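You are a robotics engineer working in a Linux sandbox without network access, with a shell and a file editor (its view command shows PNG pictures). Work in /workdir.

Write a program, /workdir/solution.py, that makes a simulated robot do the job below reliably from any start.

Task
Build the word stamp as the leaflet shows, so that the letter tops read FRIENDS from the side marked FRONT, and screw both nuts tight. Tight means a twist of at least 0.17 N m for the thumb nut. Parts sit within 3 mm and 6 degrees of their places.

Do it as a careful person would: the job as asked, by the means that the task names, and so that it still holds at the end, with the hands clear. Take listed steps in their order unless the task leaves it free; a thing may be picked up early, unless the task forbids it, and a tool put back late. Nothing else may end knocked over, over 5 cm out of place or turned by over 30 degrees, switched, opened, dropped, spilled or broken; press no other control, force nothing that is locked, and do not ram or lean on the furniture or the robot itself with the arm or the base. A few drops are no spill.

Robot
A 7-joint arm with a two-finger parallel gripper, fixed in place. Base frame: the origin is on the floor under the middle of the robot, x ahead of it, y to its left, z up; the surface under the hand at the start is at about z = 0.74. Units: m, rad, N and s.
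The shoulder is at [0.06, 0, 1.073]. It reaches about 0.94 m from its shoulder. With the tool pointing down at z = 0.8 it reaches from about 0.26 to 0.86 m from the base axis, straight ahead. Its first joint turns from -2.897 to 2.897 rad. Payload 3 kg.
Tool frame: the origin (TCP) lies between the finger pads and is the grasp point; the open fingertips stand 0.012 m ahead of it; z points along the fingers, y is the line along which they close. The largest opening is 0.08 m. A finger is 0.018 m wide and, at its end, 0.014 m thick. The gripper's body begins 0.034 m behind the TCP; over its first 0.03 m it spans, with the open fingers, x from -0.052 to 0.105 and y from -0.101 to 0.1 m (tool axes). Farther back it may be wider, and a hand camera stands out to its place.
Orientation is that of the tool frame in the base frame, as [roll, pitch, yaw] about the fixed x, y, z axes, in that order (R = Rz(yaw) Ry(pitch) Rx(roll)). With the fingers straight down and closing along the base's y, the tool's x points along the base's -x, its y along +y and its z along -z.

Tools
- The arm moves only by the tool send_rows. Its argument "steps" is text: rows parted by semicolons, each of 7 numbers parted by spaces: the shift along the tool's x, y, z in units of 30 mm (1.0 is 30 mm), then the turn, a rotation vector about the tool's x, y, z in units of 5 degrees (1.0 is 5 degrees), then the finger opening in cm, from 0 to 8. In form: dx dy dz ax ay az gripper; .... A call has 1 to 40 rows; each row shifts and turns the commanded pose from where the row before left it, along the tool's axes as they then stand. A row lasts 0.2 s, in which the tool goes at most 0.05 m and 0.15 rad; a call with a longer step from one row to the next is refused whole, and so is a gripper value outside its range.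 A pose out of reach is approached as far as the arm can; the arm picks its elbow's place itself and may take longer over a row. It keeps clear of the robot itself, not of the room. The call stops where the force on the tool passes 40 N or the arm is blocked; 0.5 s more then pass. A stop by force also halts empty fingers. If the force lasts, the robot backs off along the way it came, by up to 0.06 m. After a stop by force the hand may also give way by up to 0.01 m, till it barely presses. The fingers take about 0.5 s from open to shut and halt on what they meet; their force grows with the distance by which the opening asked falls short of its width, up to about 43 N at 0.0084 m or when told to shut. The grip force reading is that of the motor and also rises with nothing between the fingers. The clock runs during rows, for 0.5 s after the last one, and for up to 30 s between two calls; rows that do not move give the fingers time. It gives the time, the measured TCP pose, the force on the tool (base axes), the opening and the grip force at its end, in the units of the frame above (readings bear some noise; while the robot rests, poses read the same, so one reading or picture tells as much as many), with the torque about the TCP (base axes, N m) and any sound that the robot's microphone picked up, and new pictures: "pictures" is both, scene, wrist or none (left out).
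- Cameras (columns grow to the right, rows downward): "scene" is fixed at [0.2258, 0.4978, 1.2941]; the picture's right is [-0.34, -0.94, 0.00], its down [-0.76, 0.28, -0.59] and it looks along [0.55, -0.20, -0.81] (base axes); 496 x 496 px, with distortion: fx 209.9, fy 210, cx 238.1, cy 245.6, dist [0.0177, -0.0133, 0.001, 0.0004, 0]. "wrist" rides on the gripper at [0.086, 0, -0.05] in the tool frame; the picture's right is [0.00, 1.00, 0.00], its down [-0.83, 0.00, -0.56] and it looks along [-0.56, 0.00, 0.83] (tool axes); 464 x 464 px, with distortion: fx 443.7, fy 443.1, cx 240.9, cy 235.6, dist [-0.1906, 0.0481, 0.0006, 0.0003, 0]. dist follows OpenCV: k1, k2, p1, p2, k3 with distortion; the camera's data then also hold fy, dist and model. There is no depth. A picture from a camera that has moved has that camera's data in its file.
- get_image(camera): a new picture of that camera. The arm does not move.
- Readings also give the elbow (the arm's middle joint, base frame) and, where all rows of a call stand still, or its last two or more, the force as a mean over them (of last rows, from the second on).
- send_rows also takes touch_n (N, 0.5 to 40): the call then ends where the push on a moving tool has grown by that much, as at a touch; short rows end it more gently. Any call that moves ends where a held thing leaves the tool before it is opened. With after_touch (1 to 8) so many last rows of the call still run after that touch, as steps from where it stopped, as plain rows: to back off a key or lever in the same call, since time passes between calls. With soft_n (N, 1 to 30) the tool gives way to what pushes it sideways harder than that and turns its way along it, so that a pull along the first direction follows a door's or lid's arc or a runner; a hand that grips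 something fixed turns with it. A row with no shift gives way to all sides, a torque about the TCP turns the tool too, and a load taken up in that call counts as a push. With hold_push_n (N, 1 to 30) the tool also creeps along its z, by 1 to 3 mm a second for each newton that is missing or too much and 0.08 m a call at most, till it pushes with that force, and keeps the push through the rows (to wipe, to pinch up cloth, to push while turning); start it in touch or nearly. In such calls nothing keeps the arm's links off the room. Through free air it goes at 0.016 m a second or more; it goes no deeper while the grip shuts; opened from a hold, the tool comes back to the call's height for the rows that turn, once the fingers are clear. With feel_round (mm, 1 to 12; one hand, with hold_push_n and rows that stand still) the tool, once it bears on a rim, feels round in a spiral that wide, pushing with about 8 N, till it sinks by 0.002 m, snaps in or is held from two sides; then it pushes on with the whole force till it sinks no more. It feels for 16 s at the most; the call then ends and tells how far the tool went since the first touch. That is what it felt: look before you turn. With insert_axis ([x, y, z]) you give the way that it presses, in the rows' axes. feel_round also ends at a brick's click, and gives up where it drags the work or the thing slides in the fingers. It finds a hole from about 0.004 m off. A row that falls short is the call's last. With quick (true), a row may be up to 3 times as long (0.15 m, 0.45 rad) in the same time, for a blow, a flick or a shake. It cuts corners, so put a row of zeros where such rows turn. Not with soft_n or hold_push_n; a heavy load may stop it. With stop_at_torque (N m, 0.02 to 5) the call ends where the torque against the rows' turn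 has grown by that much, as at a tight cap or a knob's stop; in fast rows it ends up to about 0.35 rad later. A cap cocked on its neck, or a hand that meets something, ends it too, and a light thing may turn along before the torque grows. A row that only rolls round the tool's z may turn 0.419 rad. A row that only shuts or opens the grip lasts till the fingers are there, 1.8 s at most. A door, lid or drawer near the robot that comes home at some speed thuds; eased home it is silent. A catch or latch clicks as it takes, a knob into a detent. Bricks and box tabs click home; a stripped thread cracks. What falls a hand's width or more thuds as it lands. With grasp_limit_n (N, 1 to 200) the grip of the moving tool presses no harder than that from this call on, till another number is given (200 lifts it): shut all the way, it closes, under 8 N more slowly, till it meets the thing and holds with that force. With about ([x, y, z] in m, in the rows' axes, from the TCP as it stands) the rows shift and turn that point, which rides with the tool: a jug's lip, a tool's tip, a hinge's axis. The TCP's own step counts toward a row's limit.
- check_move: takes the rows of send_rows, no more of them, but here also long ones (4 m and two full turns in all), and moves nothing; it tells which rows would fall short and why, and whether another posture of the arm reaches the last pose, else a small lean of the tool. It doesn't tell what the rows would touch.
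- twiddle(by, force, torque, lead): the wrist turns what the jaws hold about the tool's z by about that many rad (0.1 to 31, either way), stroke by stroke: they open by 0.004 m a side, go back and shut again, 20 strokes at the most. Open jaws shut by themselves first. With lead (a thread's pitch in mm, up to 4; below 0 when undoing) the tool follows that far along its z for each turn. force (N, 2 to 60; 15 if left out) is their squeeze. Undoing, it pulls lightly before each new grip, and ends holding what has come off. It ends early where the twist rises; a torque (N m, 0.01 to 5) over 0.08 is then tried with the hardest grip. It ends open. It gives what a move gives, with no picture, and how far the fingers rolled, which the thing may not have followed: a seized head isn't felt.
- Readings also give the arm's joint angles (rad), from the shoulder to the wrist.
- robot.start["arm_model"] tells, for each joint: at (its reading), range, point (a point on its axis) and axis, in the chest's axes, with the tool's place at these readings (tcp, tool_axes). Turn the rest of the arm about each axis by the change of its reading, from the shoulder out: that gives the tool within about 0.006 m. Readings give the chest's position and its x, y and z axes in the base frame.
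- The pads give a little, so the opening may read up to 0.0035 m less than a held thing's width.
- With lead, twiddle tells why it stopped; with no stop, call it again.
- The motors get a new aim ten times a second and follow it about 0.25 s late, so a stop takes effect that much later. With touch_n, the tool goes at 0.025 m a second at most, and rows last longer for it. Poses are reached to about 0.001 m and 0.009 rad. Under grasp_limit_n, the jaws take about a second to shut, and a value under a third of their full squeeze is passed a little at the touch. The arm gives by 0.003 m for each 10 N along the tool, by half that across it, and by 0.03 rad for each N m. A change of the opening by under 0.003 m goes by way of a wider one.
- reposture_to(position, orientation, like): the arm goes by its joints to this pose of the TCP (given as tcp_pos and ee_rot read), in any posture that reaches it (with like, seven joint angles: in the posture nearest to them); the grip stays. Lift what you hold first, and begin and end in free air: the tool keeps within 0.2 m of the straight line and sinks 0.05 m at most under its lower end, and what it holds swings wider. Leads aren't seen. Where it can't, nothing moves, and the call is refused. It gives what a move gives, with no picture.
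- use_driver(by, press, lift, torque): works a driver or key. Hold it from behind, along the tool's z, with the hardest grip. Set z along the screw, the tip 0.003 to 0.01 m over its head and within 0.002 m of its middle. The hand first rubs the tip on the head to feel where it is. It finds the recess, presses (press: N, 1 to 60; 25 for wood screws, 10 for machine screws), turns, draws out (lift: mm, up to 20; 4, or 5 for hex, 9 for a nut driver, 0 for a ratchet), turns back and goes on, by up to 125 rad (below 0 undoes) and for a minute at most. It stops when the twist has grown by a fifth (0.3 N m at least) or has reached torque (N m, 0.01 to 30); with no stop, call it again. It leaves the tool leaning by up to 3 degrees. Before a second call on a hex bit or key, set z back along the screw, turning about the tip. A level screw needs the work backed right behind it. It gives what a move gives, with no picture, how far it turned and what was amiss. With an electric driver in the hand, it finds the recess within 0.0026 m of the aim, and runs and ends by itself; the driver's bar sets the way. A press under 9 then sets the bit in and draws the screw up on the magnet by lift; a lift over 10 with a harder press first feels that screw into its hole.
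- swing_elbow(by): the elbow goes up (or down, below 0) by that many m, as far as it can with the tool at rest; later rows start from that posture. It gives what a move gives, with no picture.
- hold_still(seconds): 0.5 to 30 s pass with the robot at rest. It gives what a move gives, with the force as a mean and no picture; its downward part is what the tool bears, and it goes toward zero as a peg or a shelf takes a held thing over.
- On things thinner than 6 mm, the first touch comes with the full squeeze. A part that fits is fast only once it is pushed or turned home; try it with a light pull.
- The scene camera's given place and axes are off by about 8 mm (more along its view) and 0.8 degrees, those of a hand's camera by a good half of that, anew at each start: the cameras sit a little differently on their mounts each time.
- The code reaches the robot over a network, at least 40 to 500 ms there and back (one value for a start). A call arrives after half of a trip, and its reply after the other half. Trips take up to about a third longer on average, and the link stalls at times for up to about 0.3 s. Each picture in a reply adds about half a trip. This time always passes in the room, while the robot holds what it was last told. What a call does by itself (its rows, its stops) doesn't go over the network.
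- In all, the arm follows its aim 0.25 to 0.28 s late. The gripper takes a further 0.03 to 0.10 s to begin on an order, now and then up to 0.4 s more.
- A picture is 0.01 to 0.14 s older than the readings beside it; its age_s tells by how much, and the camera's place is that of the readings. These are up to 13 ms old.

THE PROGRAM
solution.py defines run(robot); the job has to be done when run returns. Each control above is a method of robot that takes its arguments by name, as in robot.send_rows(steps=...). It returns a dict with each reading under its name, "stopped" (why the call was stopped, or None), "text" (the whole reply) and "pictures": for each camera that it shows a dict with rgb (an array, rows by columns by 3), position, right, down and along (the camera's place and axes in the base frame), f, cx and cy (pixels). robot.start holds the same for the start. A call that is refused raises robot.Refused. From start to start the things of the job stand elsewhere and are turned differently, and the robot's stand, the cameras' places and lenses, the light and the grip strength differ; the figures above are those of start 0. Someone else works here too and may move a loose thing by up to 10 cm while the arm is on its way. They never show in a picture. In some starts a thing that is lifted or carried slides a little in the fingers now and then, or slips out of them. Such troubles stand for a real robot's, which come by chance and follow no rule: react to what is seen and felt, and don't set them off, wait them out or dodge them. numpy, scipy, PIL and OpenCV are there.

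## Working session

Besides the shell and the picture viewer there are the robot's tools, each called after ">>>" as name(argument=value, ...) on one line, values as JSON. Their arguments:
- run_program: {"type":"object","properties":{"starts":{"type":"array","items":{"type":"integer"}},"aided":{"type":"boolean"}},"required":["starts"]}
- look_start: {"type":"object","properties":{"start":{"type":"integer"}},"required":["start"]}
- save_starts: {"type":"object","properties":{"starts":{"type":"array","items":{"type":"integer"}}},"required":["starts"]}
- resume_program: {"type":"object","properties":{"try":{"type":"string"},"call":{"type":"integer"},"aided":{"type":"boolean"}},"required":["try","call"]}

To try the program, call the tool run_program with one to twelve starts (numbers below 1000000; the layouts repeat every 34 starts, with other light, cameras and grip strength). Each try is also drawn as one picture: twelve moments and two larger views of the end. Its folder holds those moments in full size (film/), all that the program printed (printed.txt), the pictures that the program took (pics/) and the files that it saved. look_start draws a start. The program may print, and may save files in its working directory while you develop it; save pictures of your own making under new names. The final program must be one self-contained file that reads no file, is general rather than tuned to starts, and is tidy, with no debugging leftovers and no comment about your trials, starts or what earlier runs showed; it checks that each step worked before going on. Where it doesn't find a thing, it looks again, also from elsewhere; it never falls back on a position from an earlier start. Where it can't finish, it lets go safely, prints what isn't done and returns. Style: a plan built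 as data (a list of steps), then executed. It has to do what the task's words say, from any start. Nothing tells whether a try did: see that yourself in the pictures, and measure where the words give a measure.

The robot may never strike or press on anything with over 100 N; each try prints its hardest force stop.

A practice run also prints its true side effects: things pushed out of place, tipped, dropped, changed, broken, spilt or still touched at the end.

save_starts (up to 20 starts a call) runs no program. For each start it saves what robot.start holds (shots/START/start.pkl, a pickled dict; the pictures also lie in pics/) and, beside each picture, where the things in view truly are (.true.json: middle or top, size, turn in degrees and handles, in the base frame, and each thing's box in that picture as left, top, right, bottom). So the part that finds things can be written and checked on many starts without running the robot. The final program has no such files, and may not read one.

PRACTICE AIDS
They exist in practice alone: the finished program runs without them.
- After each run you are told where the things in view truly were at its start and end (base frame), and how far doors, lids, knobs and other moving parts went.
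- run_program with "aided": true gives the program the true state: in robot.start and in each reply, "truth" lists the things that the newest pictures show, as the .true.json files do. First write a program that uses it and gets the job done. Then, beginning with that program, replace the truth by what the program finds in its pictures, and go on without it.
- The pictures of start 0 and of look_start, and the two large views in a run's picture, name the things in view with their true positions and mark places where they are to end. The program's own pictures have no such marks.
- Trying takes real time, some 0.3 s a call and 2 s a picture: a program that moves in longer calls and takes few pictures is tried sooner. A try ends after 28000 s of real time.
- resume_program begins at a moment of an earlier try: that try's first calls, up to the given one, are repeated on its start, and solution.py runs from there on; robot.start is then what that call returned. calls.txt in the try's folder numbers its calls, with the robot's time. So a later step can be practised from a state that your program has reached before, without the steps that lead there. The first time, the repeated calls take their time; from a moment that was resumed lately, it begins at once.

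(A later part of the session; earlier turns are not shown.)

```bash
cd /workdir; cat src/e_arm.py src/f_bench.py
```

```text
# ---------------------------------------------------------------- the arm

WRENCH_GRIP = 30  # N; at this squeeze the fingers slip on a nut before its thread is at risk


class Arm:
    """Moves the tool to poses in the bench frame and takes pictures."""

    def __init__(self, robot):
        self.robot, self.state = robot, robot.start
        self.place, self.mount, self.white, self.offset = np.eye(4), np.zeros(6), np.ones(3), np.zeros(3)
        self.opening = min(self.state["finger_gap"], 0.08)
        self.aim = self.measured()
        model = robot.start["arm_model"]
        chest = pose(np.transpose(robot.start["chest axes"]), robot.start["chest position"])
        self.rest, self.limits = np.array(model["at"]), np.array(model["range"])
        self.pivots, self.axes = apply(chest, model["point"]), unit(np.array(model["axis"]) @ chest[:3, :3].T)
        self.rest_tool = chest @ pose(Rotation.from_matrix(np.transpose(model["tool_axes"])).as_matrix(), model["tcp"])

    def measured(self):
        """The tool's pose in the base frame."""
        return pose(Rotation.from_euler("xyz", self.state["ee_rot"]).as_matrix(), self.state["tcp_pos"] + self.offset)

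    @property
    def tool(self):
        return inv(self.place) @ self.measured()

    @property
    def gap(self):
        return self.state["finger_gap"]

    @property
    def joints(self):
        return np.array(self.state["joint angles"])

    def forward(self, joints):
        """Tool poses, joint points and joint axes in the base frame, for rows of joint angles."""
        T, points, axes = np.tile(np.eye(4), (len(joints), 1, 1)), [], []
        for i, (pivot, axis) in enumerate(zip(self.pivots, self.axes)):
            points.append(T[:, :3, :3] @ pivot + T[:, :3, 3])
            axes.append(T[:, :3, :3] @ axis)
            step = np.tile(np.eye(4), (len(joints), 1, 1))
            step[:, :3, :3] = Rotation.from_rotvec(np.outer(joints[:, i] - self.rest[i], axis)).as_matrix()
            step[:, :3, 3] = pivot - step[:, :3, :3] @ pivot
            T = T @ step
        return T @ self.rest_tool, np.stack(points, 1), np.stack(axes, 1)

    def solve(self, poses):
        """Elbow-up joint angles for tool poses, and which of the poses they reach with room to spare."""
        goal = self.place @ np.asarray(poses)
        q = np.tile([0, 0.5, 0, 1.9, 0, 0.8, 0.0], (len(goal), 1))
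        q[:, 0] = np.arctan2(goal[:, 1, 3], goal[:, 0, 3])
        middle = self.limits[6].mean()
        q[:, 6] = (q[:, 0] - np.arctan2(-goal[:, 0, 1], goal[:, 1, 1]) - middle + np.pi) % (2 * np.pi) - np.pi + middle
        low, high = self.limits[:, 0] + 0.1, self.limits[:, 1] - 0.1
        low[3] = 0.68
        for k in range(32):
            T, points, axes = self.forward(q)
            miss = np.hstack([goal[:, :3, 3] - T[:, :3, 3], 0.3 * rotvec(goal @ inv(T))])
            J = np.concatenate([np.cross(axes, T[:, None, :3, 3] - points), 0.3 * axes], 2)
            pull = np.array([0, 0, 1e-3, 0, 3e-4, 0, 0]) * (k < 18)
            normal = J @ J.transpose(0, 2, 1) + np.diag(pull + (2e-3 if k < 18 else 1e-4))
            wish = J @ miss[..., None] - (pull * q)[..., None]
            step = np.linalg.solve(normal, wish)[..., 0]
            stuck = np.where(step < 0, q <= low, q >= high)
            step = np.linalg.solve(normal + 100 * stuck[..., None] * np.eye(7), wish)[..., 0]
            q = np.clip(q + step * np.minimum(1, 0.4 / (abs(step).max(1, keepdims=True) + 1e-9)), low, high)
        return q, (norm(miss, axis=1) < 0.001) & (abs(q[:, 2]) < 0.9)

    def wrist(self, joints):
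        """Points around the arm's wrist, in the bench frame."""
        centre = apply(inv(self.place), self.forward(joints[None])[1][0, 4])
        return centre + 0.085 * unit(np.array([d for d in product((-1, 0, 1), repeat=3) if any(d)], float))

    def send(self, rows, **options):
        self.state = self.robot.send_rows(steps=";".join(rows), **options)
        return self.state["stopped"]

    def row(self, move=np.zeros(3), spin=np.zeros(3)):
        return " ".join(f"{v:.5f}" for v in (*move / 0.03, *np.degrees(spin) / 5, self.opening * 100))

    def move(self, goal, step=0.03, **options):
        """Goes straight to a pose, by at most step a row. Tells why it stopped short, if it did."""
        goal = self.place @ goal
        way, spin = goal[:3, 3] - self.aim[:3, 3], rotvec(inv(self.aim) @ goal)
        count = int(np.clip(np.ceil(max(norm(way) / step, norm(spin) / 0.1)), 1, 40))
        rows = [self.row((self.aim @ twist([0, 0, 0, *spin * k / count]))[:3, :3].T @ way / count, spin / count)
                for k in range(count)]
        stopped = self.send(rows, **options)
        self.aim = self.measured() if stopped else goal
        return stopped

    def settle(self, goal, tolerance=0.0004):
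        """Goes to a pose and trims away what the readings show to be left."""
        stopped = self.move(goal, 0.01)
        for _ in range(5):
            miss = goal @ inv(self.tool)
            way, spin = goal[:3, 3] - self.tool[:3, 3], rotvec(miss)
            if stopped or (norm(way[:2]) < tolerance and abs(way[2]) < 0.001 and norm(spin) < 0.005):
                break
            aim = inv(self.place) @ self.aim
            stopped = self.move(pose(twist([0, 0, 0, *0.7 * spin])[:3, :3] @ aim[:3, :3], aim[:3, 3] + 0.7 * way))
        return stopped

    def nudge(self, way, step=0.01, **options):
        """Shifts the commanded pose."""
        return self.move(shift(*way) @ inv(self.place) @ self.aim, step, **options)

    def grip(self, opening, **options):
        self.opening = float(np.clip(opening, 0, 0.08))
        self.send([self.row()] * 3, **options)

    def swing(self, goal, joints):
        """Goes to a pose by the joints."""
        goal = self.place @ goal
        self.state = self.robot.reposture_to(position=(goal[:3, 3] - self.offset).tolist(), like=joints.tolist(),
                                             orientation=Rotation.from_matrix(goal[:3, :3]).as_euler("xyz").tolist())
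        self.aim = self.measured() if self.state["stopped"] else goal
        return self.state["stopped"]

    def look(self):
        """Takes a picture at rest, and brings the tool's readings in line with the camera's place."""
        self.send([self.row()], pictures="wrist")
        picture = self.state["pictures"]["wrist"]
        change = (View(picture).given @ inv(CAMERA) - self.measured())[:3, 3]
        self.offset, self.aim = self.offset + change, shift(*change) @ self.aim
        return View(picture, self.place, self.mount, self.white, self.measured(), self.gap)

    def feel(self, reach):
        """Presses down lightly and feels round till the held thing sinks into its place."""
        self.send([self.row()] * 10, hold_push_n=6, feel_round=reach * 1000)
        self.aim = self.measured()

    def twiddle(self, turns):
        """Runs a nut down its thread with a light grip."""
        self.state = self.robot.twiddle(by=2 * np.pi * turns, lead=THREAD_PITCH * 1000, torque=0.08)
        self.aim, self.opening = self.measured(), min(self.gap, 0.08)

    def wrench(self, start, angle, torque=None):
        """Grips a nut at a pose and turns it clockwise by an angle: gently, till it resists with the torque,
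        or, given none, as far as the fingers take it along. Tells whether the torque was reached."""
        self.grip(0.03)
        self.settle(start)
        self.grip(0, grasp_limit_n=WRENCH_GRIP)
        count, options = (6, {}) if torque is None else (16, {"stop_at_torque": max(torque - self.twist_felt(), 0.02)})
        stopped = self.send([self.row(spin=np.radians(angle / count) * UP)] * count, **options)
        self.aim = self.measured()
        return "torque" in (stopped or "")

    def twist_felt(self):
        """The torque (N m) that the resting hand bears about the vertical, as a mean of readings."""
        readings = []
        for _ in range(3):
            self.send([self.row()])
            readings.append(self.state["moment"][2])
        return np.mean(readings)


# ---------------------------------------------------------------- getting about and looking

SURVEY = [(0.28, -0.15), (0.28, 0.08), (-0.04, 0.08), (-0.36, 0.08), (-0.36, -0.15), (-0.04, -0.15)]


@lru_cache
def hand_points(gap):
    return np.vstack([HAND_BODY, HAND_NECK, skin(fingers(gap), 0.003)])


class Bench:
    """What is known of the things on the table, and safe ways for the arm among them."""

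    def __init__(self, robot):
        self.robot, self.arm = robot, Arm(robot)
        parts = [*map(make_peg, WORD), make_bar(), make_nut("left nut", -STUD_X), make_nut("right nut", STUD_X)]
        self.parts = {part.name: part for part in parts}
        self.leaflet, self.spares, self.cloths = leaflet_box(0, 0.18, 0, 0.27), [], np.full(MAP.shape[:2], -1.0)
        self.held = self.hold = None
        self.failed, self.surveys = [], 0

    def part_boxes(self, *but):
        return [box for part in self.parts.values() if part.pose is not None and part not in but for box in part.boxes()]

    def obstacles(self, *but):
        return [*FIXTURES, *WALLS, self.leaflet, *self.spares, *self.part_boxes(*but)]

    def blockers(self, part):
        """What may hide a part from the camera."""
        return [FRAME.box, *[stud.box for stud in STUDS], *self.spares, *self.part_boxes(part)]

    def load(self):
        """The held part's boxes in the tool frame."""
        return [] if self.held is None else placed(inv(self.hold.tool), self.held.shape)

    def moving_points(self):
        points = hand_points(round(self.arm.gap, 2))
        return points if self.held is None else np.vstack([points, skin(self.load(), 0.005)])

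    def headroom(self, tools, joints):
        """For each tool pose, how far the hand and its load keep from all that may lie on the table."""
        points, boxes = self.moving_points(), self.obstacles() + [CLUTTER]
        return (distance(np.vstack([apply(T, points), self.arm.wrist(q)]), boxes) for T, q in zip(tools, joints))

    def path_is_clear(self, start, end):
        path = np.linspace(start, end, int(abs(end - start).max() / 0.06) + 3)
        rooms = list(self.headroom(inv(self.arm.place) @ self.arm.forward(path)[0], path))
        return min(rooms) >= min(0.02, 0.8 * rooms[0], 0.8 * rooms[-1])

    def raised(self, tool):
        """A tool pose, lifted till the hand and its load are well over what lies on the table."""
        points = apply(tool, self.moving_points())
        return shift(z=max(np.max(np.where(over(points, FRAME.box, 0.025), 0.072, 0.045) - points[:, 2]), 0)) @ tool

    def check_load(self):
        if self.held is not None and self.arm.gap < self.hold.width - 0.006:
            name, self.held = self.held.name, None
            raise Trouble(f"the {name} slipped out of the fingers")

    def rise(self):
        goal = self.raised(self.arm.tool)
        if goal[2, 3] > self.arm.tool[2, 3] + 0.003:
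            self.arm.move(goal, 0.015)
        self.check_load()

    def routes(self, goal):
        """Postures by way of which the arm may get to a pose: none, then ever higher ones."""
        arm = self.arm
        (end,), (reached,) = arm.solve([goal])
        for height in (-1.0, 0.12, 0.17, 0.23) if reached else ():
            lifted = [shift(z=height - T[2, 3]) @ T for T in (arm.tool, goal) if height - T[2, 3] > 0.01]
            yield arm.solve(lifted + [goal])[0]
        for lift in (0.2, 0.35, 0.5) if reached else ():
            yield np.array([arm.joints, end, end]) - np.outer([lift, lift, 0], np.eye(7)[1])

    def travel(self, goal):
        """Brings the hand through free air to a pose."""
        self.rise()
        arm = self.arm
        for joints in self.routes(goal):
            if all(self.path_is_clear(a, b) for a, b in zip([arm.joints, *joints], joints)):
                break
        else:
            raise Trouble("there is no clear way for the arm")
        for T, q in zip([*inv(arm.place) @ arm.forward(joints)[0][:-1], goal], joints):
            try:
                stopped = arm.swing(T, q)
            except self.robot.Refused:
                stopped = arm.move(T) or norm(arm.tool[:3, 3] - T[:3, 3]) > 0.01
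            self.check_load()
            if stopped:
                raise Trouble("the arm stopped on its way")

    def creep(self, goal, step=0.005):
        """Goes straight to a pose where nothing should be in the way, ready to stop at a touch."""
        stopped = self.arm.move(goal, step, touch_n=4)
        self.check_load()
        if stopped or norm(self.arm.tool[:3, 3] - goal[:3, 3]) > 0.005:
            raise Trouble("something was in the hand's way")

    def descend_to(self, tool):
        above = self.raised(tool)
        self.travel(above)
        if above[2, 3] > tool[2, 3]:
            self.creep(tool)

    def look_at(self, target, far, heading, lean, unlike=()):
        """Takes a picture of a point from as near to the wished side and slant as the arm can, and from
        another direction than the views in unlike."""
        def eye_pose(option):
            return hand_pose(target, *option) @ pose(CAMERA[:3, :3]) @ shift(z=-far)

        def cost(option):
            alike = sum(max(45 - angle_between(-eye_pose(option)[:3, 2], view.eye - target), 0) for view in unlike)
            return abs(option[0] - heading) / 4 + abs(option[1] - lean) + 3 * alike

        if self.held is None and self.arm.opening < 0.08:
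            self.rise()
            self.arm.grip(0.08)
        options = sorted(product(heading + np.arange(-180, 180, 15), range(-30, 51, 10)), key=cost)
        tools = np.array([eye_pose(option) @ inv(CAMERA) for option in options])
        joints, reached = self.arm.solve(tools)
        for T, room in zip(tools[reached], self.headroom(tools[reached], joints[reached])):
            if room > 0.022:
                self.travel(T)
                return self.arm.look()
        raise Trouble("there is no place to look from")

    def survey(self):
        """Pictures of the whole table, each time from another side."""
        heading, lean = [(90, 20), (150, 20), (30, 20), (90, 40), (270, 30)][self.surveys % 5]
        self.surveys += 1
        return [self.look_at((x, y, TABLE_Z), 0.42, heading, lean) for x, y in SURVEY]

    def could_lie(self, part, T):
        """Whether a part at T rests on something and isn't inside another thing."""
        points, ground = skin(placed(T, part.shape), 0.005), [TABLE, BOARD, *self.obstacles(part)]
        rests = distance(points, ground) < 0.004 or on_map(self.cloths, points).max() > TABLE_Z
        return rests and distance(apply(T, [part.middle]), self.part_boxes(part) + self.spares) > 0.002

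    def examine(self, part, rough, looks=2):
        """Looks at a place from several sides. Sets the part's pose, and tells whether it is there."""
        target, views, part.pose, best = apply(rough, part.middle), [], None, 0
        far, facing = (0.3, heading_of(rough[:, 0]) % 180) if part.long else (0.2, 90)
        for side in (-45, 45, 135, -135):
            views.append(self.look_at(target, far, facing + side + 20 * (self.surveys % 3 - 1), 10, views))
            for earlier in [[view] for view in views[:-1]] + [views[:-1]] * (len(views) > 2):
                T, share = recognise(earlier + views[-1:], part, rough, self.blockers(part)) or (None, 0)
                if share > best and self.could_lie(part, T):
                    part.pose, best = T, share
            if best > 0.7 or len(views) >= looks + (best > 0):
                break
        return best > 0

    def find(self, parts, views=None):
        """Finds the parts, and any other loose one that is no longer where it was seen."""
        for attempt in range(4):
            views = views if views and attempt == 0 else self.survey()
            for part in self.parts.values():
                if part.pose is not None and not part.fitted:
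                    if all(agreement(view, part.pieces, part.pose)[0] <= 0 for view in views):
                        part.pose = None
            for part in sorted(self.parts.values(), key=lambda p: p.letter == "I"):
                taken = [span((-0.2, 0.2), (self.leaflet[0][1, 3] - 0.11, 1), (0, 1)), *[CLAMP] * part.long]
                taken += [box for other in self.parts.values() if other.pose is not None
                          and other.pieces[0].paint in ("brass", "yellow") for box in swollen(other.boxes(), 0.006)]
                if part.pose is None and part is not self.held:
                    places = sightings(part, views, taken)[:2 + attempt] + [part.seat] * (attempt > 0)
                    any(self.examine(part, rough, 2 + (attempt > 0)) for rough in places)
            if all(part.pose is not None for part in parts):
                return
        raise Trouble("can't find the " + " and the ".join(part.name for part in parts if part.pose is None))

    def relocate(self, view, reach):
        """Follows the board, which may slide on the table, with the bench frame. Tells whether it is seen."""
        T, share = fit_board(view, reach, swollen(self.part_boxes() + placed(self.arm.tool, self.load()), 0.001))
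        if share > 0.45:
            self.arm.place = self.arm.place @ shift(*T[:2, 3]) @ turn("z", heading_of(T[:, 0]))
            view.locate(self.arm.place, self.arm.mount)
        return share > 0.45
```

```bash
cd /workdir; cat src/g_hold.py src/h_steps.py
```

```text
# ---------------------------------------------------------------- choosing a hold

STANDOFF = 0.045
FINGERTIPS = np.array(list(product((-0.009, 0.009), (-0.014, 0.014), [0.012], [1]))).T
LEANINGS = np.array([hand_pose((0, 0, 0), 0, lean) @ shift(aside, 0, -back) for lean, back, aside in product(
    range(-180, 180, 5), (0.003, 0.006, 0.009, 0.012), (-0.008, -0.004, 0, 0.004, 0.008))])


@dataclass
class Hold:
    """A grip: the tool's pose in the part's frame, the width held, the opening to come with, the part's pose
    over the table when it is laid aside from it and once it has settled, and whether it can be fitted from it."""
    cost: float
    tool: np.ndarray
    width: float
    opening: float
    release: np.ndarray
    rest: np.ndarray
    fits: bool = False


def resting(part, T):
    """A part's pose, moved up or down onto a floor at z = 0."""
    return shift(z=-apply(T, part.corners)[:, 2].min()) @ T


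def landings(part, site):
    """The ways to lay a part aside from a site: how it is turned when it is let go, how it then comes to
    rest, and how far it may fall. The hand can't always right a part, but it can start it tipping."""
    if part.long:
        rolls = [(0, 0, 0.0), (58, 0, 0.004), (100, 100, 0.0), (150, 100, 0.004)]
        return [(turn("x", s * a), turn("x", s * b), fall) for a, b, fall in rolls for s in ((-1, 1) if a else (1,))]
    if site.skew:
        return [(np.eye(4), np.eye(4), 0.0)]
    turns = [turn("y", a) @ inv(pose(site.frame[:3, :3])) for a in (0, 90, 180, 270)]
    if part.letter:
        return [(T, T, 0.0 if T[2, 2] > 0.9 else 0.006) for T in turns]
    return [(turn("y", tilt) @ T, T, 0.006 if T[2, 2] > 0.9 else 0.01) for T in turns for tilt in (-15, 0, 15)]


@lru_cache
def hand_hull(opening):
    points = np.vstack([HAND_BODY + [0, 0, 0.002], skin(fingers(opening), 1.0)])
    return points[ConvexHull(points).vertices]


def lowest_of_hand(tools, opening):
    return (tools[:, 2, :3] @ hand_hull(opening).T).min(1) + tools[:, 2, 3]


def carrying_holds(part):
    """The grips with which a part can be taken up as it lies and laid aside, better upright than not."""
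    floor = apply(part.pose, part.corners)[:, 2].min()
    for site in part.sites:
        slant = abs(angle_between(part.pose[:3, :3] @ site.frame[:3, 1], UP) - 90)
        if slant > 25:
            continue
        ticks = np.linspace(-0.8, 0.8, 5)
        met = inv(LEANINGS) @ np.array(list(product(ticks * site.face[0], [0], ticks * site.face[1], [1]))).T
        cover = np.mean((abs(met[:, 0]) < 0.0085) & (abs(met[:, 2]) < 0.011), 1)
        tools, opening = site.frame @ LEANINGS, site.width + site.skew + 0.014
        lean = angle_between((part.pose @ tools)[:, :3, 2], -UP)
        fine = (cover > 0.3) & (lean < 62) & (lowest_of_hand(part.pose @ tools, opening) > floor + 0.0015)
        fine &= (tools @ FINGERTIPS)[:, 2].min(1) > site.ledge
        costs = 4 + site.cost + 4 * (1 - cover) + lean / 60 + slant / 8 + 30 * abs(inv(LEANINGS)[:, 0, 3])
        for release, rest, fall in landings(part, site):
            tipping = angle_between(release[2, :3], rest[2, :3])
            release, rest = resting(part, release), resting(part, rest)
            drop = np.maximum(0.003 - lowest_of_hand(release @ tools, opening), 0)
            steep = angle_between((release @ tools)[:, :3, 2], -UP)
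            for k in np.flatnonzero(fine & (steep < 62) & (drop <= fall)):
                cost = costs[k] + 6 * (1 - rest[2, 2]) + steep[k] / 120 + 300 * drop[k] + tipping / 30
                yield Hold(cost, tools[k], site.width, opening, shift(z=drop[k]) @ release, rest)


def fitting_holds(part):
    """The grips from which a part can be fitted; there are none unless it stands upright."""
    width, standing = part.sites[0].width, resting(part, np.eye(4))
    upright = angle_between(part.pose[:3, 2], UP) < 15
    return [Hold(cost, tool, width, width + 0.014, standing, standing, True) for tool, cost in part.fitting if upright]


def clearance(bench, part, hold, boxes):
    """The room that the hand has to come in and grip a part, and how deep it dips into cloth."""
    tool, points, floors = part.pose @ hold.tool, hand_points(round(hold.opening, 4)), [TABLE, BOARD]
    checks = [(0, points[len(HAND_BODY) + len(HAND_NECK):], floors, 0), (0, HAND_BODY, floors + part.boxes(), 0.002),
              (0, HAND_NECK, floors, 0.01), *[(back, points, [], 0) for back in (0.012, 0.026, STANDOFF)]]
    room = np.inf
    for back, some, more, margin in checks:
        room = min(room, distance(apply(tool @ shift(z=-back), some), boxes + more) - margin)
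        if room <= 0:
            return room, 0
    points = apply(tool, points)
    return room, max((on_map(bench.cloths, points) - points[:, 2]).max() + 0.003, 0)


def seat_for(part, hold):
    """The part's seat; the bar and the nuts, which fit several ways round, are turned to suit the hand."""
    facing = heading_of(-hold.tool[:, 0])
    return part.seat @ turn("z", 0 if part.letter else 180 * (abs(facing) < 90) if part.long else 90 - facing)


def spot_for(bench, part, hold):
    """A place on the free table in front of the board where a part can be laid aside and taken up again."""
    base, laid = inv(bench.arm.place)[:2, 3], replace(part, pose=hold.rest)
    onward = min(fitting_holds(laid) or carrying_holds(laid), key=lambda h: h.cost)
    grips = [(hold.release @ hold.tool, hold.opening), (hold.rest @ onward.tool, onward.opening)]
    points = sorted(product(np.arange(-0.48, 0.4, 0.04), (-0.17, -0.21, -0.25)), key=lambda p: abs(norm(p - base) - 0.57))
    others, outline = [*bench.part_boxes(part), (BOARD[0] @ shift(y=0.02), BOARD[1])], skin(laid.boxes(), 0.01)
    spots = [shift(x, y, TABLE_Z) @ turn("z", yaw) for x, y in points for yaw in range(0, 360, 30)]
    spots = [T for T in spots if over(apply(T, outline), LAYBY).all() and distance(apply(T, outline), others) >= 0.05][:180]
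    strain = np.arange(len(spots)) / 150
    for (tool, _), height in product(grips, (0, 0.09)) if spots else ():
        q, reached = bench.arm.solve(shift(z=height) @ np.array(spots) @ tool)
        strain += np.where(reached, abs(q[:, 4]) / 2 + abs(q[:, 5] - 0.9) + abs(q[:, 6] + 0.8) / 4, np.inf) / 4
    boxes = bench.obstacles(part) + [BOARD]
    for k in np.argsort(strain)[:np.isfinite(strain).sum()]:
        if all(distance(apply(spots[k] @ tool, hand_points(round(opening, 4))), boxes) > 0.015 for tool, opening in grips):
            return spots[k]
    raise Trouble(f"there is no room to lay the {part.name} aside")


def choose_hold(bench, part, to_fit, ignoring=None):
    """The best grip that the arm reaches and has room for, unlike those that came to nothing; or None."""
    holds = [*carrying_holds(part), *(fitting_holds(part) if to_fit else [])]
    holds += [replace(hold, cost=hold.cost + 0.6, opening=hold.opening - 0.007) for hold in holds]
    holds.sort(key=lambda hold: hold.cost)
    boxes, best, least = bench.obstacles(part, ignoring), None, np.inf
    for first in range(0, len(holds), 150):
        batch = [hold for hold in holds[first:first + 150] if hold.cost < least]
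        if not batch:
            break
        joints, reached = bench.arm.solve([part.pose @ hold.tool for hold in batch])
        for hold, q in compress(zip(batch, joints), reached):
            tool = part.pose @ hold.tool
            cost = hold.cost + 3 * max(0.25 - abs(q[5]), 0) + 4 * max(abs(q[2]) - 0.4, 0)
            cost += sum(2 for T in bench.failed if norm((T - tool)[:3, 3]) < 0.015 and norm(rotvec(inv(T) @ tool)) < 0.3)
            room, dip = clearance(bench, part, hold, boxes) if cost < least else (0, 0)
            cost += 500 * max(0.004 - room, 0) + min(800 * dip, 12 + 100 * dip)
            if room > 0.0012 and cost < least:
                before = tool @ shift(z=-STANDOFF)
                stops = [before, shift(z=0.06) @ before, shift(z=0.09) @ tool] + [seat_for(part, hold) @ hold.tool] * hold.fits
                if bench.arm.solve(stops)[1].all():
                    best, least = replace(hold, cost=cost), cost
    return best


# ---------------------------------------------------------------- handling parts

def let_go(bench, opening):
    """Opens the fingers and draws them back along their own line."""
    bench.arm.grip(opening)
    bench.held = None
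    bench.arm.move(bench.arm.tool @ shift(z=-STANDOFF), 0.01)


def pick_up(bench, part, hold):
    arm, seen = bench.arm, part.pose
    bench.failed.append(seen @ hold.tool)
    bench.rise()
    arm.grip(hold.opening)
    bench.descend_to(seen @ hold.tool @ shift(z=-STANDOFF))
    part.pose = follow(arm.look(), part, bench.blockers(part))
    if part.pose is None or norm(apply(part.pose, part.corners) - apply(seen, part.corners), axis=1).max() > 0.004:
        bench.examine(part, seen)
        raise Trouble(f"the {part.name} is not where it was seen")
    tool, part.pose = part.pose @ hold.tool, None
    stopped = arm.move(tool, 0.004, touch_n=3) or arm.settle(tool) or norm((arm.tool - tool)[:3, 3]) > 0.002
    if not stopped:
        arm.grip(0)
    if stopped or not -0.0035 < arm.gap - hold.width < 0.002:
        let_go(bench, hold.opening)
        bench.examine(part, seen)
        raise Trouble(f"the fingers did not get hold of the {part.name}")
    miss = inv(tool) @ arm.tool
    bench.held, bench.hold, bench.failed = part, replace(hold, tool=hold.tool @ shift(miss[0, 3], 0, miss[2, 3])), []
    arm.look()
    arm.nudge((0, 0, 0.02), 0.005)
    bench.rise()


def put_down(bench):
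    """Lays the held part aside; a bar that is let go aslant is swept over."""
    arm, part, hold = bench.arm, bench.held, bench.hold
    spot = spot_for(bench, part, hold)
    tool, slant = spot @ hold.release @ hold.tool, (spot @ hold.release)[:3, 2] * [1, 1, 0]
    bench.travel(bench.raised(tool))
    if not arm.move(shift(z=0.015) @ tool, 0.005, touch_n=3):
        arm.settle(shift(z=0.015) @ tool)
        arm.nudge((0, 0, -0.0165), 0.0015, touch_n=2)
    bench.check_load()
    if part.long and 0.1 < norm(slant) < 0.9:
        arm.grip(hold.width + 0.004)
        arm.nudge(-0.03 * unit(slant), 0.004, touch_n=5)
    let_go(bench, hold.opening)
    bench.examine(part, spot @ hold.rest, 3)


def make_way(bench, part):
    """Lays aside a loose part that keeps the hand from another."""
    outline = skin(part.boxes(), 0.01)
    loose = [other for other in bench.parts.values() if other is not part and other.pose is not None and not other.fitted]
    for other in sorted(loose, key=lambda p: norm(outline[:, None] - skin(p.boxes(), 0.02), axis=-1).min())[:2]:
        if hold := choose_hold(bench, other, False):
            pick_up(bench, other, hold)
            return put_down(bench)
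    bench.examine(part, part.pose)
    raise Trouble(f"the hand can't get at the {part.name}")


def insert(bench):
    """Lowers the held part into its socket or over its stud, and lets it go there."""
    arm, part = bench.arm, bench.held
    travel = (0 if part.letter else STUD_TOP) - apply(part.seat, part.corners)[:, 2].min()

    def tool(height):
        return shift(z=height) @ seat_for(part, bench.hold) @ bench.hold.tool

    def depth():
        return (tool(travel) - arm.tool)[2, 3]

    bench.travel(bench.raised(tool(travel + 0.04)))
    if not bench.relocate(arm.look(), 0.012):
        raise BoardMoved("the letter frame is not where it was seen")
    for _ in range(2):
        if not arm.move(tool(travel + 0.008), 0.005, touch_n=3):
            arm.settle(tool(travel + 0.008))
        bench.relocate(arm.look(), 0.002)
        arm.settle(tool(travel + 0.008))
        arm.nudge((0, 0, -travel - 0.0065), 0.002, touch_n=3)
        if depth() < 0.5 * travel:
            arm.feel(0.004)
        bench.check_load()
        if depth() > 0.45 * travel:
            arm.look()
            part.pose = seat_for(part, bench.hold)
            return let_go(bench, bench.hold.opening - 0.004)
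        arm.nudge((0, 0, 0.015))
    raise Trouble(f"the {part.name} does not go into its place")


def inspect(bench, part):
    """Looks at a part in its place. Gives how far it stands over its pose there, or None if it isn't seen."""
    board_seen = False
    for heading in (90, 50, 130):
        view = bench.look_at(apply(part.pose, part.middle) * [0.8, 1, 1], 0.28 if part.long else 0.2, heading, 0)
        if bench.relocate(view, 0.012):
            board_seen, spreads = True, [0.0004, 0.0004, 0.004, 0.01, 0.01, 0.003]
            T, share = refine([view], part.pieces, part.pose, spreads, bench.blockers(part))
            if shows([view], part, T, share) and angle_between(T[:3, 2], UP) < 5:
                return (T - part.pose)[2, 3]
    if not board_seen:
        raise BoardMoved("the letter frame is not where it was seen")
    return None


def check_seat(bench, part):
    """Notes whether a part sits in its place, and if not, how it lies."""
    height = inspect(bench, part)
    part.fitted = height is not None and -0.006 < height < 0.003
    if not part.fitted:
        bench.examine(part, part.pose, 3)


def is_home(part):
    """Whether a part was found in its place; a nut may have gone down its stud."""
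    x, y, z = (part.pose - part.seat)[:3, 3]
    aligned = angle_between(part.pose[:3, 2], UP) < 5 and (not part.letter or part.pose[0, 0] > 0.9)
    return aligned and np.hypot(x, y) < 0.0025 and z < 0.003


def reach_nut(bench, nut, heading):
    """Brings the open fingers round a nut on its stud. Gives the tool's pose there."""
    tool = hand_pose(nut.pose[:3, 3] + 0.001 * UP, heading)
    bench.rise()
    bench.arm.grip(0.036)
    bench.descend_to(tool)
    bench.arm.settle(tool)
    return tool


def leave_nut(bench, nut, turns):
    """Lets go of a nut that was given some turns, and measures its new height."""
    let_go(bench, 0.036)
    nut.pose = shift(z=-min(turns * THREAD_PITCH, nut_gap(nut))) @ nut.pose
    height = inspect(bench, nut)
    if height is None:
        nut.fitted = False
        bench.examine(nut, nut.pose, 3)
        raise Trouble(f"the {nut.name} is not seen on its stud")
    nut.pose = shift(z=height) @ nut.pose


def nut_gap(nut):
    """How far a nut is from the bar."""
    return nut.pose[2, 3] - NUT_HEIGHT - BAR_TOP


# ---------------------------------------------------------------- the steps

FRAME_LEVEL = 0.74 - TABLE_Z
CALIBRATION = [(0, 45), (0, -15), (90, 10), (180, -15), (180, 45)]
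SNUG, TIGHT = 0.09, 0.18


def overviews(bench):
    """Pictures of the room in the base frame: the scene camera's, then the hand's from all round."""
    yield View(bench.robot.get_image(camera="scene")["pictures"]["scene"])
    for bearing in (0, 35, 70, -35, -70):
        bench.arm.place = turn("z", bearing - 90) @ shift(0, 0.62, FRAME_LEVEL)
        yield View(bench.look_at((0, 0, 0), 0.55, 90, 20).picture)


def find_frame(bench):
    """Sets the bench frame on the letter frame and calibrates the hand's camera on it."""
    arm = bench.arm
    arm.look()
    for overview in overviews(bench):
        arm.place, score = find_board(overview, FRAME_LEVEL + BOARD_Z)
        if score > 0.15:
            arm.white = white_point([bench.look_at((0, -0.03, 0), 0.42, 90, 30)])
            T, share = fit_board(arm.look(), 0.04)
            if share > 0.4:
                arm.place = arm.place @ shift(*T[:2, 3]) @ turn("z", heading_of(T[:, 0]))
                views = [bench.look_at((0, 0, 0), 0.25, *side) for side in CALIBRATION]
                place, mount, share = calibrate(views, arm.place, arm.mount, 0.003)
                if share > 0.6:
                    arm.place, arm.mount = place, mount
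                    return
    raise Trouble("can't find the letter frame")


def take_stock(bench):
    views = bench.survey()
    bench.leaflet = find_leaflet(views) or bench.leaflet
    bench.cloths, bench.spares = find_cloths(views), find_spares(views)
    loose = [part for part in bench.parts.values() if not part.fitted and part is not bench.held]
    for part in loose:
        part.pose = None
    bench.find(loose, views)


def fit(bench, name):
    """Brings a part to its place; one that lies awkwardly is first laid aside to be gripped anew."""
    part = bench.parts[name]
    for _ in range(8):
        if part.fitted:
            return
        if part.pose is None:
            bench.find([part])
        if is_home(part):
            part.pose, part.fitted = shift(z=(part.pose - part.seat)[2, 3]) @ part.seat, True
        elif (hold := choose_hold(bench, part, True)) is None:
            make_way(bench, part)
        elif hold.fits:
            pick_up(bench, part, hold)
            insert(bench)
            check_seat(bench, part)
        else:
            pick_up(bench, part, hold)
            put_down(bench)
    raise Trouble(f"the {name} does not sit in its place")


def proofread(bench):
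    """Checks every letter before the bar covers them, and sets anew any that is amiss."""
    for peg in (bench.parts[f"peg {letter}"] for letter in WORD):
        if peg.fitted:
            check_seat(bench, peg)
        fit(bench, peg.name)


def run_down(bench, *names):
    """Turns the nuts in turn till both are just over the bar, which one nut alone would tip."""
    for name in names:
        fit(bench, name)
    for _ in range(12):
        nut = max((bench.parts[name] for name in names), key=nut_gap)
        turns = min(nut_gap(nut) / THREAD_PITCH - 1, 2.45)
        if turns < 0.6:
            return
        reach_nut(bench, nut, 90)
        bench.arm.twiddle(turns)
        leave_nut(bench, nut, turns)
    raise Trouble("the nuts do not run down their studs")


def screw(bench, name, torque, further):
    """Turns a nut by quarter turns till it resists with the torque, and then by a further angle, or back."""
    arm, nut = bench.arm, bench.parts[name]
    fit(bench, name)
    tool = reach_nut(bench, nut, 135)
    for strokes in range(12):
        if reached := arm.wrench(tool, 90, torque):
            arm.wrench(tool @ turn("z", max(-further, 0)), further)
            break
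    leave_nut(bench, nut, (strokes + further / 90) / 4)
    if not reached or nut_gap(nut) > 0.0025:
        raise Trouble(f"the {name} does not come tight on the bar")


def withdraw(bench):
    """Lays aside what is held and takes the hand well clear."""
    if bench.held is not None:
        put_down(bench)
    bench.look_at((0, 0, 0), 0.38, 90, 10)


PLAN = [
    ("find the letter frame", find_frame),
    ("find the loose parts", take_stock),
    *[(f"set peg {letter} in its socket", fit, f"peg {letter}") for letter in WORD],
    ("read the word", proofread),
    ("lay the handle bar over the studs", fit, "handle bar"),
    ("put the left nut on its stud", fit, "left nut"),
    ("put the right nut on its stud", fit, "right nut"),
    ("run the nuts down", run_down, "left nut", "right nut"),
    ("set the left nut just clear of the bar", screw, "left nut", SNUG, -90),
    ("tighten the right nut", screw, "right nut", TIGHT, 90),
    ("tighten the left nut", screw, "left nut", TIGHT, 90),
    ("try the right nut again", screw, "right nut", TIGHT, 90),
    ("take the hand clear", withdraw),
]


def carry_out(bench, title, action, *arguments, tries=8):
    """Runs a step till it has worked, each time from empty fingers. Tells whether it has."""
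    lost = False
    for _ in range(tries):
        try:
            if lost:
                find_frame(bench)
                take_stock(bench)
                lost = False
            if bench.held is not None:
                put_down(bench)
            action(bench, *arguments)
            return True
        except (Trouble, bench.robot.Refused) as trouble:
            lost = lost or isinstance(trouble, BoardMoved)
            print(f"{title}: {trouble}")
    return False


def run(robot):
    bench = Bench(robot)
    for number, step in enumerate(PLAN):
        if not carry_out(bench, *step):
            carry_out(bench, *PLAN[-1], tries=2)
            print("Not done: " + "; ".join(title for title, *_ in PLAN[number:-1] or PLAN[-1:]))
            return
    print("The stamp reads FRIENDS and both nuts are tight.")
```

```bash
cd /workdir; cat dev/harness.py dev/exp3.py dev/mk.sh dev/ev.sh
```

```text
# ================= dev harness
import pickle, time, traceback, builtins
DROPS={}
def _install():
    G=globals(); out=open('log.txt','w'); S=dict(depth=0,bench=None,npic=0,truth={},pics=[],last=None)
    def say(*a): builtins.print(f"{S['bench'].arm.state['time_s'] if S['bench'] else 0:7.1f} "+' '*S['depth']+' '.join(str(x) for x in a),file=out,flush=True)
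    def fmt(x):
        if isinstance(x,Part): return x.name
        if isinstance(x,Hold): 
            return f"Hold(c{x.cost:.1f} w{x.width*1e3:.0f} o{x.opening*1e3:.0f} fits{int(x.fits)} rest{angle_between(x.rest[:3,2],UP):.0f} {fmt(x.tool)})"
        if isinstance(x,np.ndarray) and x.shape==(4,4):
            return f"[{x[0,3]*1e3:.1f} {x[1,3]*1e3:.1f} {x[2,3]*1e3:.1f} h{heading_of(x[:,0]):.1f} t{angle_between(x[:3,2],UP):.1f}]"
        if isinstance(x,np.ndarray): return str(np.round(x,4).tolist()) if x.size<8 else '#'
        if isinstance(x,(float,np.floating)): return f'{x:.4f}'
        if isinstance(x,(list,tuple)): return '('+' '.join(map(fmt,x[:4]))+')'
        if isinstance(x,View): return f"v{x.picture.get('n','?')}"
        if isinstance(x,(Bench,Arm)): return ''
        return str(x)[:90] if x is None or isinstance(x,(str,int,bool,np.bool_)) else '.'
    def true_of(part):
        b=S['bench']; key={'h':'handle bar'}.get(part.name[0]) or (part.pieces[0].paint+' letter peg' if part.letter else 'thumb nut')
        return [t for t in S['last'] or [] if t['name']==key]
    def tfmt(t):
        b=S['bench']; p=apply(inv(b.arm.place),t['centre'])*1e3
        return f"T<{p[0]:.1f} {p[1]:.1f} {p[2]:.1f} y{wrap(t.get('yaw',0)-heading_of(b.arm.place[:,0])):.0f} t{t.get('tilt')}>"
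    def centre(part,T): return apply(T,(0,0,-0.0184) if part.letter else (0,0,0.016) if part.long else (0,0,-0.0075))
    def trace(owner,name,enter=True,post=None,show=None):
        f=owner[name] if isinstance(owner,dict) else getattr(owner,name)
        def g(*a,**k):
            args=' '.join(fmt(x) for x in (a if show is None else [a[i] for i in show if i<len(a)]))+' '+' '.join(f'{n}={fmt(v)}' for n,v in k.items())
            if enter: say('>',name,args)
            S['depth']+=1; t0=time.process_time()
            try: r=f(*a,**k)
            except Exception as e:
                S['depth']-=1; say('!',name,repr(e)[:200]); raise
            S['depth']-=1; dt=time.process_time()-t0
            if not enter or r is not None or post: say('<',name,'' if enter else args,'=',fmt(r),post(r,*a) if post else '',f'{dt:.0f}s' if dt>4 and not enter else '')
            return r
        if isinstance(owner,dict): owner[name]=g
        else: setattr(owner,name,g)
    def state(r,arm,*a):
        s=arm.state; return f"at{fmt(arm.tool)} F{np.round(s['wrist_force'],1).tolist()} gap{s['finger_gap']*1e3:.1f}"
    def cmp(part,T):
        if T is None: return ' '.join(map(tfmt,true_of(part)))
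        ts=sorted(true_of(part),key=lambda t:norm(apply(inv(S['bench'].arm.place),t['centre'])-centre(part,T)))[:1]
        return f"c{np.round(centre(part,T)*1e3,1).tolist()} "+' '.join(map(tfmt,ts))
    for n in ('pick_up','put_down','make_way','insert','inspect','leave_nut','let_go'): trace(G,n)
    trace(G,'carry_out',show=(1,))
    trace(G,'choose_hold',False,show=(1,2)); trace(G,'spot_for',False,show=(1,))
    trace(G,'follow',False,lambda r,v,p,b:cmp(p,r),show=(0,1)); trace(G,'recognise',False,lambda r,v,p,*a:cmp(p,r and r[0]),show=(0,1,2))
    def sh(r,views,part,T,share):
        m,w=sum(agreement(v,part.pieces,T) for v in views); return f"agree{m/max(w,1e-9):.2f} read{fmt(lettering(views,part,T) if part.letter else None)} "+cmp(part,T)
    trace(G,'shows',False,sh,show=(1,2,3))
    trace(G,'find_board',False,show=()); trace(G,'calibrate',False,lambda r,*a:fmt(r[1]),show=()); trace(G,'find_leaflet',False,show=()); trace(G,'find_spares',False,lambda r,*a:len(r),show=())
    def fr(r,v,reach,*a): return ' '.join(tfmt(t) for t in S['last'] or [] if t['name']=='letter frame')
    trace(G,'fit_board',False,fr,show=(0,1))
    trace(Bench,'find',show=()); trace(Bench,'survey')
    trace(Arm,'feel',False,lambda r,arm,*a:state(r,arm))
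    trace(Arm,'twiddle',False,lambda r,arm,*a:state(r,arm)+f" {arm.state['stopped']} "+arm.state['text'][-40:].replace('\n',' '))
    trace(Arm,'wrench',False,lambda r,arm,*a:state(r,arm)+f" M{arm.state['moment'][2]} ff{arm.state['finger_force']}"); trace(Arm,'twist_felt',False,lambda r,arm,n:f'h{heading_of(arm.tool[:,0]):.0f}')
    trace(Arm,'nudge',False,state); trace(Arm,'grip',False,state); trace(Arm,'settle',False,state)
    look=Arm.look
    def look2(arm):
        v=look(arm); S['npic']+=1; v.picture['n']=S['npic']; S['last']=arm.state.get('truth'); b=S['bench']
        rec=dict(picture=v.picture,hand=v.hand,gap=v.gap,place=arm.place,mount=arm.mount,white=arm.white,truth=S['last'],time=arm.state['time_s'],
                 held=b.held and b.held.name,hold=b.hold and b.hold.tool,parts={n:(p.pose,p.fitted) for n,p in b.parts.items()},why=traceback.extract_stack()[-2].name)
        with open('views.pkl','ab') as f: pickle.dump(rec,f)
        if b.held is not None: say('look',fmt(v),'held',cmp(b.held,arm.tool@inv(b.hold.tool)),fmt(arm.tool@inv(b.hold.tool)))
        for t in S['last'] or []:
            k=t['name']; old=S['truth'].get(k)
            if k!='thumb nut' and old and 'centre' in t and norm(np.array(old['centre'])-t['centre'])>0.003 and not (b.held and true_of(b.held) and k==true_of(b.held)[0]['name']): say('MOVED',k,tfmt(old),tfmt(t))
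            S['truth'][k]=t
        return v
    Arm.look=look2
    for n in ('send','swing'):
        def wrapit(f,n):
            def g(arm,*a,**k):
                r=f(arm,*a,**k); snd=arm.state.get('sound') or arm.state.get('sounds')
                if r or snd: say('STOP',n,fmt(r),snd or '',state(r,arm))
                return r
            return g
        setattr(Arm,n,wrapit(getattr(Arm,n),n))
    if DROPS:
        travel=Bench.travel; left={}
        def travel2(b,goal):
            rng=S.setdefault('rng',np.random.default_rng(int(b.robot.start['pictures']['wrist']['rgb'].sum())))
            if b.held is not None:
                kind='peg' if b.held.letter else b.held.name; left.setdefault(kind,DROPS.get(kind,0))
                if left[kind]>0 and rng.random()<(0.25 if kind=='peg' else 0.8):
                    left[kind]-=1; b.rise(); arm=b.arm; q=arm.joints+(arm.solve([goal])[0][0]-arm.joints)*rng.uniform(0.1,1)
                    T=inv(arm.place)@arm.forward(q[None])[0][0]
                    if b.path_is_clear(arm.joints,q):
                        try: arm.swing(T,q)
                        except b.robot.Refused: pass
                    say('DROP',b.held.name,fmt(arm.tool@inv(b.hold.tool))); v=rng.normal(0,0.012,3)*[1,1,0]; arm.opening=0.06
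                    arm.send([arm.row(v,[0,0,rng.normal(0,0.05)])]*3); arm.aim=arm.measured(); arm.grip(0); b.check_load()
            return travel(b,goal)
        Bench.travel=travel2
    init=Bench.__init__
    def init2(b,robot): init(b,robot); S['bench']=b
    Bench.__init__=init2
    def pr(*a): say('PRINT',*a); builtins.print(f"{S['bench'].arm.state['time_s']:.0f}",*a)
    G['print']=pr
    return say
_run=run
def run(robot):
    say=_install()
    try: _run(robot)
    except Exception: say(traceback.format_exc()); raise

# ================= drop scenario
class Enough(Exception): pass
_run2=run
def run(robot):
    global PLAN, insert, carry_out
    rng=np.random.default_rng(int(robot.start['pictures']['wrist']['rgb'].sum()))
    mode=rng.choice(MODES); builtins.print('mode',mode)
    target={'nut':'left nut','bar':'handle bar','peg':'peg N'}[mode]
    keep={'nut':'FES','bar':'FES','peg':'FIED'}[mode]
    PLAN=[s for s in PLAN[:2]]+[(f'set {l}',fit,f'peg {l}') for l in keep]+[('bar',fit,'handle bar')]*(mode=='nut')+[('drop '+target,fit,target)]*30+PLAN[-1:]
    real=insert
    def insert(b):
        arm,part=b.arm,b.held
        if part.name!=target: return real(b)
        for _ in range(20):
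            near=rng.random()<0.55
            xy=(rng.uniform(-0.12,0.16),rng.uniform(-0.04,0.04)) if near else (rng.uniform(-0.1,0.33),rng.uniform(-0.2,0.1))
            T=shift(*xy,0)@turn('z',rng.normal(0,25))@turn('x',rng.normal(0,5) if near else rng.choice([-1,1])*rng.uniform(25,45) if part.long else rng.normal(0,15))@pose(seat_for(part,b.hold)[:3,:3])@b.hold.tool
            T=b.raised(T)
            if arm.solve([T])[1][0]: break
        b.travel(T); print('DROP',part.name,np.round(xy,3),near); v=rng.normal(0,0.008,3)*[1,1,0]; arm.opening=0.06
        arm.send([arm.row(v,[0,0,rng.normal(0,0.05)])]*3); arm.aim=arm.measured(); arm.grip(0); b.check_load()
    look=Arm.look
    def look3(arm):
        if arm.state['time_s']>CAP: raise Enough()
        return look(arm)
    Arm.look=look3
    def carry_out(bench,title,action,*a,tries=8,_c=carry_out):
        ok=_c(bench,title,action,*a,tries=30 if title.startswith('drop') else tries)
        if title.startswith('drop'): bench.parts[target].fitted=False; bench.parts[target].pose=None if not ok else bench.parts[target].pose
        return ok
    try: _run2(robot)
    except Enough: pass
MODES=['nut','nut','bar','bar','peg']; CAP=1600
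cd /workdir; cat src/*.py > dev/lib.py
case "$1" in dev) cat dev/lib.py dev/harness.py > solution.py;; final) cp dev/lib.py solution.py;; esac
# ev.sh run from to : events only
awk -v a=$2 -v b=$3 '$1+0>=a && $1+0<=b' /workdir/runs/$1/log.txt | sed -e 's/  */ /g' -e 's/the force on the tool changed by as much as was asked; the commanded po/TOUCH/' -e 's/; the commanded pose is now the measured one//' -e 's/handle bar/bar/' | awk '/< recognise/{if(!/= None/){sub(/< recognise \(.*\) [a-zA-Z ]+ \[[^]]*\] =/,"rec"); last=$0; n++} else none++; next} /choose_hold|PRINT|make_way|STOP.*(left the|limit|block)|follow.*None|spot_for|> survey/{if(last!=""||none){print last, "(" n "/" none ")"; last=""; n=0; none=0}; print}' | cut -c1-${4:-170}
```

```bash
cd /workdir/dev; for s in 162 163 164 165 166 167 169 170 171 172; do echo "== $s"; head -1 ../runs/016_start$s/printed.txt; grep -c DROP ../runs/016_start$s/printed.txt; grep -v DROP ../runs/016_start$s/printed.txt | sed 's/^[0-9]* //' | sort | uniq -c | sort -rn | head -8; done
```

```text
== 162
mode peg
3
      4 drop peg N: the fingers did not get hold of the peg N
      3 drop peg N: the peg N slipped out of the fingers
      2 drop peg N: the peg N is not where it was seen
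      1 mode peg
== 163
mode nut
2
      4 drop left nut: the left nut slipped out of the fingers
      1 set F: the peg F slipped out of the fingers
      1 mode nut
      1 drop left nut: can't find the left nut
== 164
mode nut
1
      2 drop left nut: can't find the left nut
      1 mode nut
      1 drop left nut: the left nut slipped out of the fingers
== 165
mode bar
7
      7 drop handle bar: the handle bar slipped out of the fingers
      2 drop handle bar: the handle bar is not where it was seen
      1 mode bar
== 166
mode bar
1
      3 drop handle bar: there is no place to look from
      2 drop handle bar: the handle bar slipped out of the fingers
      2 drop handle bar: the handle bar is not where it was seen
      2 drop handle bar: can't find the handle bar
      1 mode bar
== 167
mode bar
3
      5 drop handle bar: the handle bar slipped out of the fingers
      2 drop handle bar: the handle bar is not where it was seen
      1 mode bar
== 169
mode bar
5
      6 drop handle bar: the handle bar slipped out of the fingers
      1 mode bar
== 170
mode nut
3
      3 drop left nut: the left nut slipped out of the fingers
      1 mode nut
      1 drop left nut: the left nut does not sit in its place
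== 171
mode nut
4
      7 drop left nut: the left nut slipped out of the fingers
      1 mode nut
      1 bar: the handle bar slipped out of the fingers
== 172
mode peg
2
      3 drop peg N: the peg N slipped out of the fingers
      1 set I: the peg I slipped out of the fingers
      1 mode peg
      1 drop peg N: the right nut slipped out of the fingers
      1 drop peg N: the peg R slipped out of the fingers
      1 drop peg N: the handle bar slipped out of the fingers
```

```bash
cd /workdir/dev; cat ../runs/016_start162/printed.txt | head -40; cat show.py
```

```text
mode peg
580 DROP peg N [-0.002  0.037] True
583 drop peg N: the peg N slipped out of the fingers
782 DROP peg N [-0.014  0.002] True
785 drop peg N: the peg N slipped out of the fingers
874 drop peg N: the peg N is not where it was seen
1104 drop peg N: the fingers did not get hold of the peg N
1159 drop peg N: the fingers did not get hold of the peg N
1224 drop peg N: the fingers did not get hold of the peg N
1274 drop peg N: the peg N is not where it was seen
1323 drop peg N: the fingers did not get hold of the peg N
1478 DROP peg N [-0.083  0.03 ] False
1480 drop peg N: the peg N slipped out of the fingers
import sys; sys.path.insert(0,'/workdir/dev')
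import lib,data
ims=[]
for a in sys.argv[2:]:
    run,ns=a.split(':'); V=data.views(run,lib); ims+=[data.bgr(V[int(n)]) for n in ns.split(',')]
data.sheet(ims,int(sys.argv[1]))
```

```bash
cd /workdir/dev; sh ev.sh 016_start162 780 1480 200
```

```text
 782.1 PRINT DROP peg N [-0.014 0.002] True
 785.1 PRINT drop peg N: the peg N slipped out of the fingers
 785.1 > survey 
 831.9 rec ([-31.2 183.5 -29.6 h104.3 t88.9] 0.5406) c[-12.9, 184.9, -29.9] T<-11.7 186.5 -25.4 y115 t77> 7s (4/)
 831.9 < choose_hold peg N True = Hold(c14.4 w37 o51 fits0 rest90 [-9.8 -0.7 -18.4 h70.0 t90.0]) 4s
 861.5 < follow v103 peg N = None T<-11.7 186.5 -25.4 y115 t77> 
 (0/1)
 873.8 PRINT drop peg N: the peg N is not where it was seen
 873.8 > survey 
 942.5 rec ([-295.5 129.2 6.5 h72.9 t0.0] 0.8889) c[-295.5, 129.2, -11.9] T<-293.8 129.7 -11.4 y73 t0> 5s (1/1)
 942.5 > survey 
 1027.7 rec ([-31.3 185.8 -22.6 h-87.4 t78.8] 0.6087) c[-13.3, 186.9, -26.1] T<-11.7 186.5 -25.4 y115 t77> 4s (6/3)
 1027.7 < choose_hold peg N True = Hold(c17.3 w37 o51 fits0 rest90 [1.4 12.6 -18.4 h155.0 t90.0]) 5s
 1104.5 rec ([-31.9 184.6 -27.7 h-57.8 t84.7] 0.5604) c[-13.7, 186.1, -29.4] T<-12.7 187.5 -25.4 y114 t79> 4s (4/0)
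 1104.5 PRINT drop peg N: the fingers did not get hold of the peg N
 1104.5 < choose_hold peg N True = Hold(c14.6 w37 o51 fits0 rest90 [11.8 2.1 -18.4 h-80.0 t90.0]) 
 1159.3 rec ([-33.2 186.2 -27.9 h92.6 t89.4] 0.6294) c[-14.8, 186.3, -28.1] T<-13.7 187.5 -25.4 y98 t87> 6s (4/0)
 1159.3 PRINT drop peg N: the fingers did not get hold of the peg N
 1159.3 < choose_hold peg N True = Hold(c13.8 w37 o51 fits0 rest90 [-9.8 1.0 -18.4 h-120.0 t90.0]) 
 1190.3 STOP send stopped in row 11: the arm was blocked (forearm on something outside); the commanded pose at[-15.0 181.1 0.5 h91.0 t133.6] F[0.5, -0.5, 0.4] gap51.3
 1223.8 rec ([-33.3 186.0 -27.7 h93.3 t89.4] 0.6523) c[-14.9, 186.2, -27.9] T<-13.7 187.5 -25.4 y98 t87> 6s (4/0)
 1223.8 PRINT drop peg N: the fingers did not get hold of the peg N
 1223.8 < choose_hold peg N True = Hold(c15.1 w37 o51 fits0 rest90 [-6.0 0.5 -18.4 h85.0 t90.0]) 
 1251.2 < follow v140 peg N = None T<-13.7 187.5 -25.4 y98 t87> 
 1273.5 rec ([-33.3 186.1 -27.9 h92.2 t89.6] 0.6421) c[-14.9, 186.3, -28.1] T<-13.7 187.5 -25.4 y98 t87> 7s (4/0)
 1273.5 PRINT drop peg N: the peg N is not where it was seen
 1273.5 < choose_hold peg N True = Hold(c15.6 w37 o51 fits0 rest90 [-8.7 -2.3 -18.4 h105.0 t90.0]) 
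 1323.3 rec ([-34.1 187.3 -30.8 h61.5 t90.0] 0.7031) c[-15.7, 187.2, -30.8] T<-14.7 187.5 -29.4 y-175 t90>  (1/0)
 1323.3 PRINT drop peg N: the fingers did not get hold of the peg N
 1323.3 < choose_hold peg N True = Hold(c16.3 w37 o51 fits0 rest90 [-12.6 1.4 -18.4 h-115.0 t90.0]) 
 1352.6 < spot_for peg N = [160.0 -170.0 -39.0 h90.0 t0.0] 
 1388.2 rec ([159.7 -171.8 -30.4 h-4.1 t90.0] 0.7165) c[141.3, -171.8, -30.4] T<143.0 -171.7 -29.4 y-0 t90>  (1/0)
 1388.2 < choose_hold peg N True = Hold(c7.5 w24 o38 fits0 rest0 [-9.8 0.0 -7.8 h-0.0 t120.0]) 
 1411.4 < spot_for peg N = [240.0 -250.0 -39.0 h120.0 t0.0] 
 1450.2 rec ([237.5 -248.5 -2.3 h-59.1 t0.0] 0.9745) c[237.5, -248.5, -20.7] T<238.9 -247.7 -19.4 y-60 t0>  (1/0)
 1450.2 < choose_hold peg N True = Hold(c0.0 w24 o38 fits1 rest0 [3.0 0.0 -4.0 h-0.0 t180.0]) 
 1477.5 PRINT DROP peg N [-0.083 0.03 ] False
```

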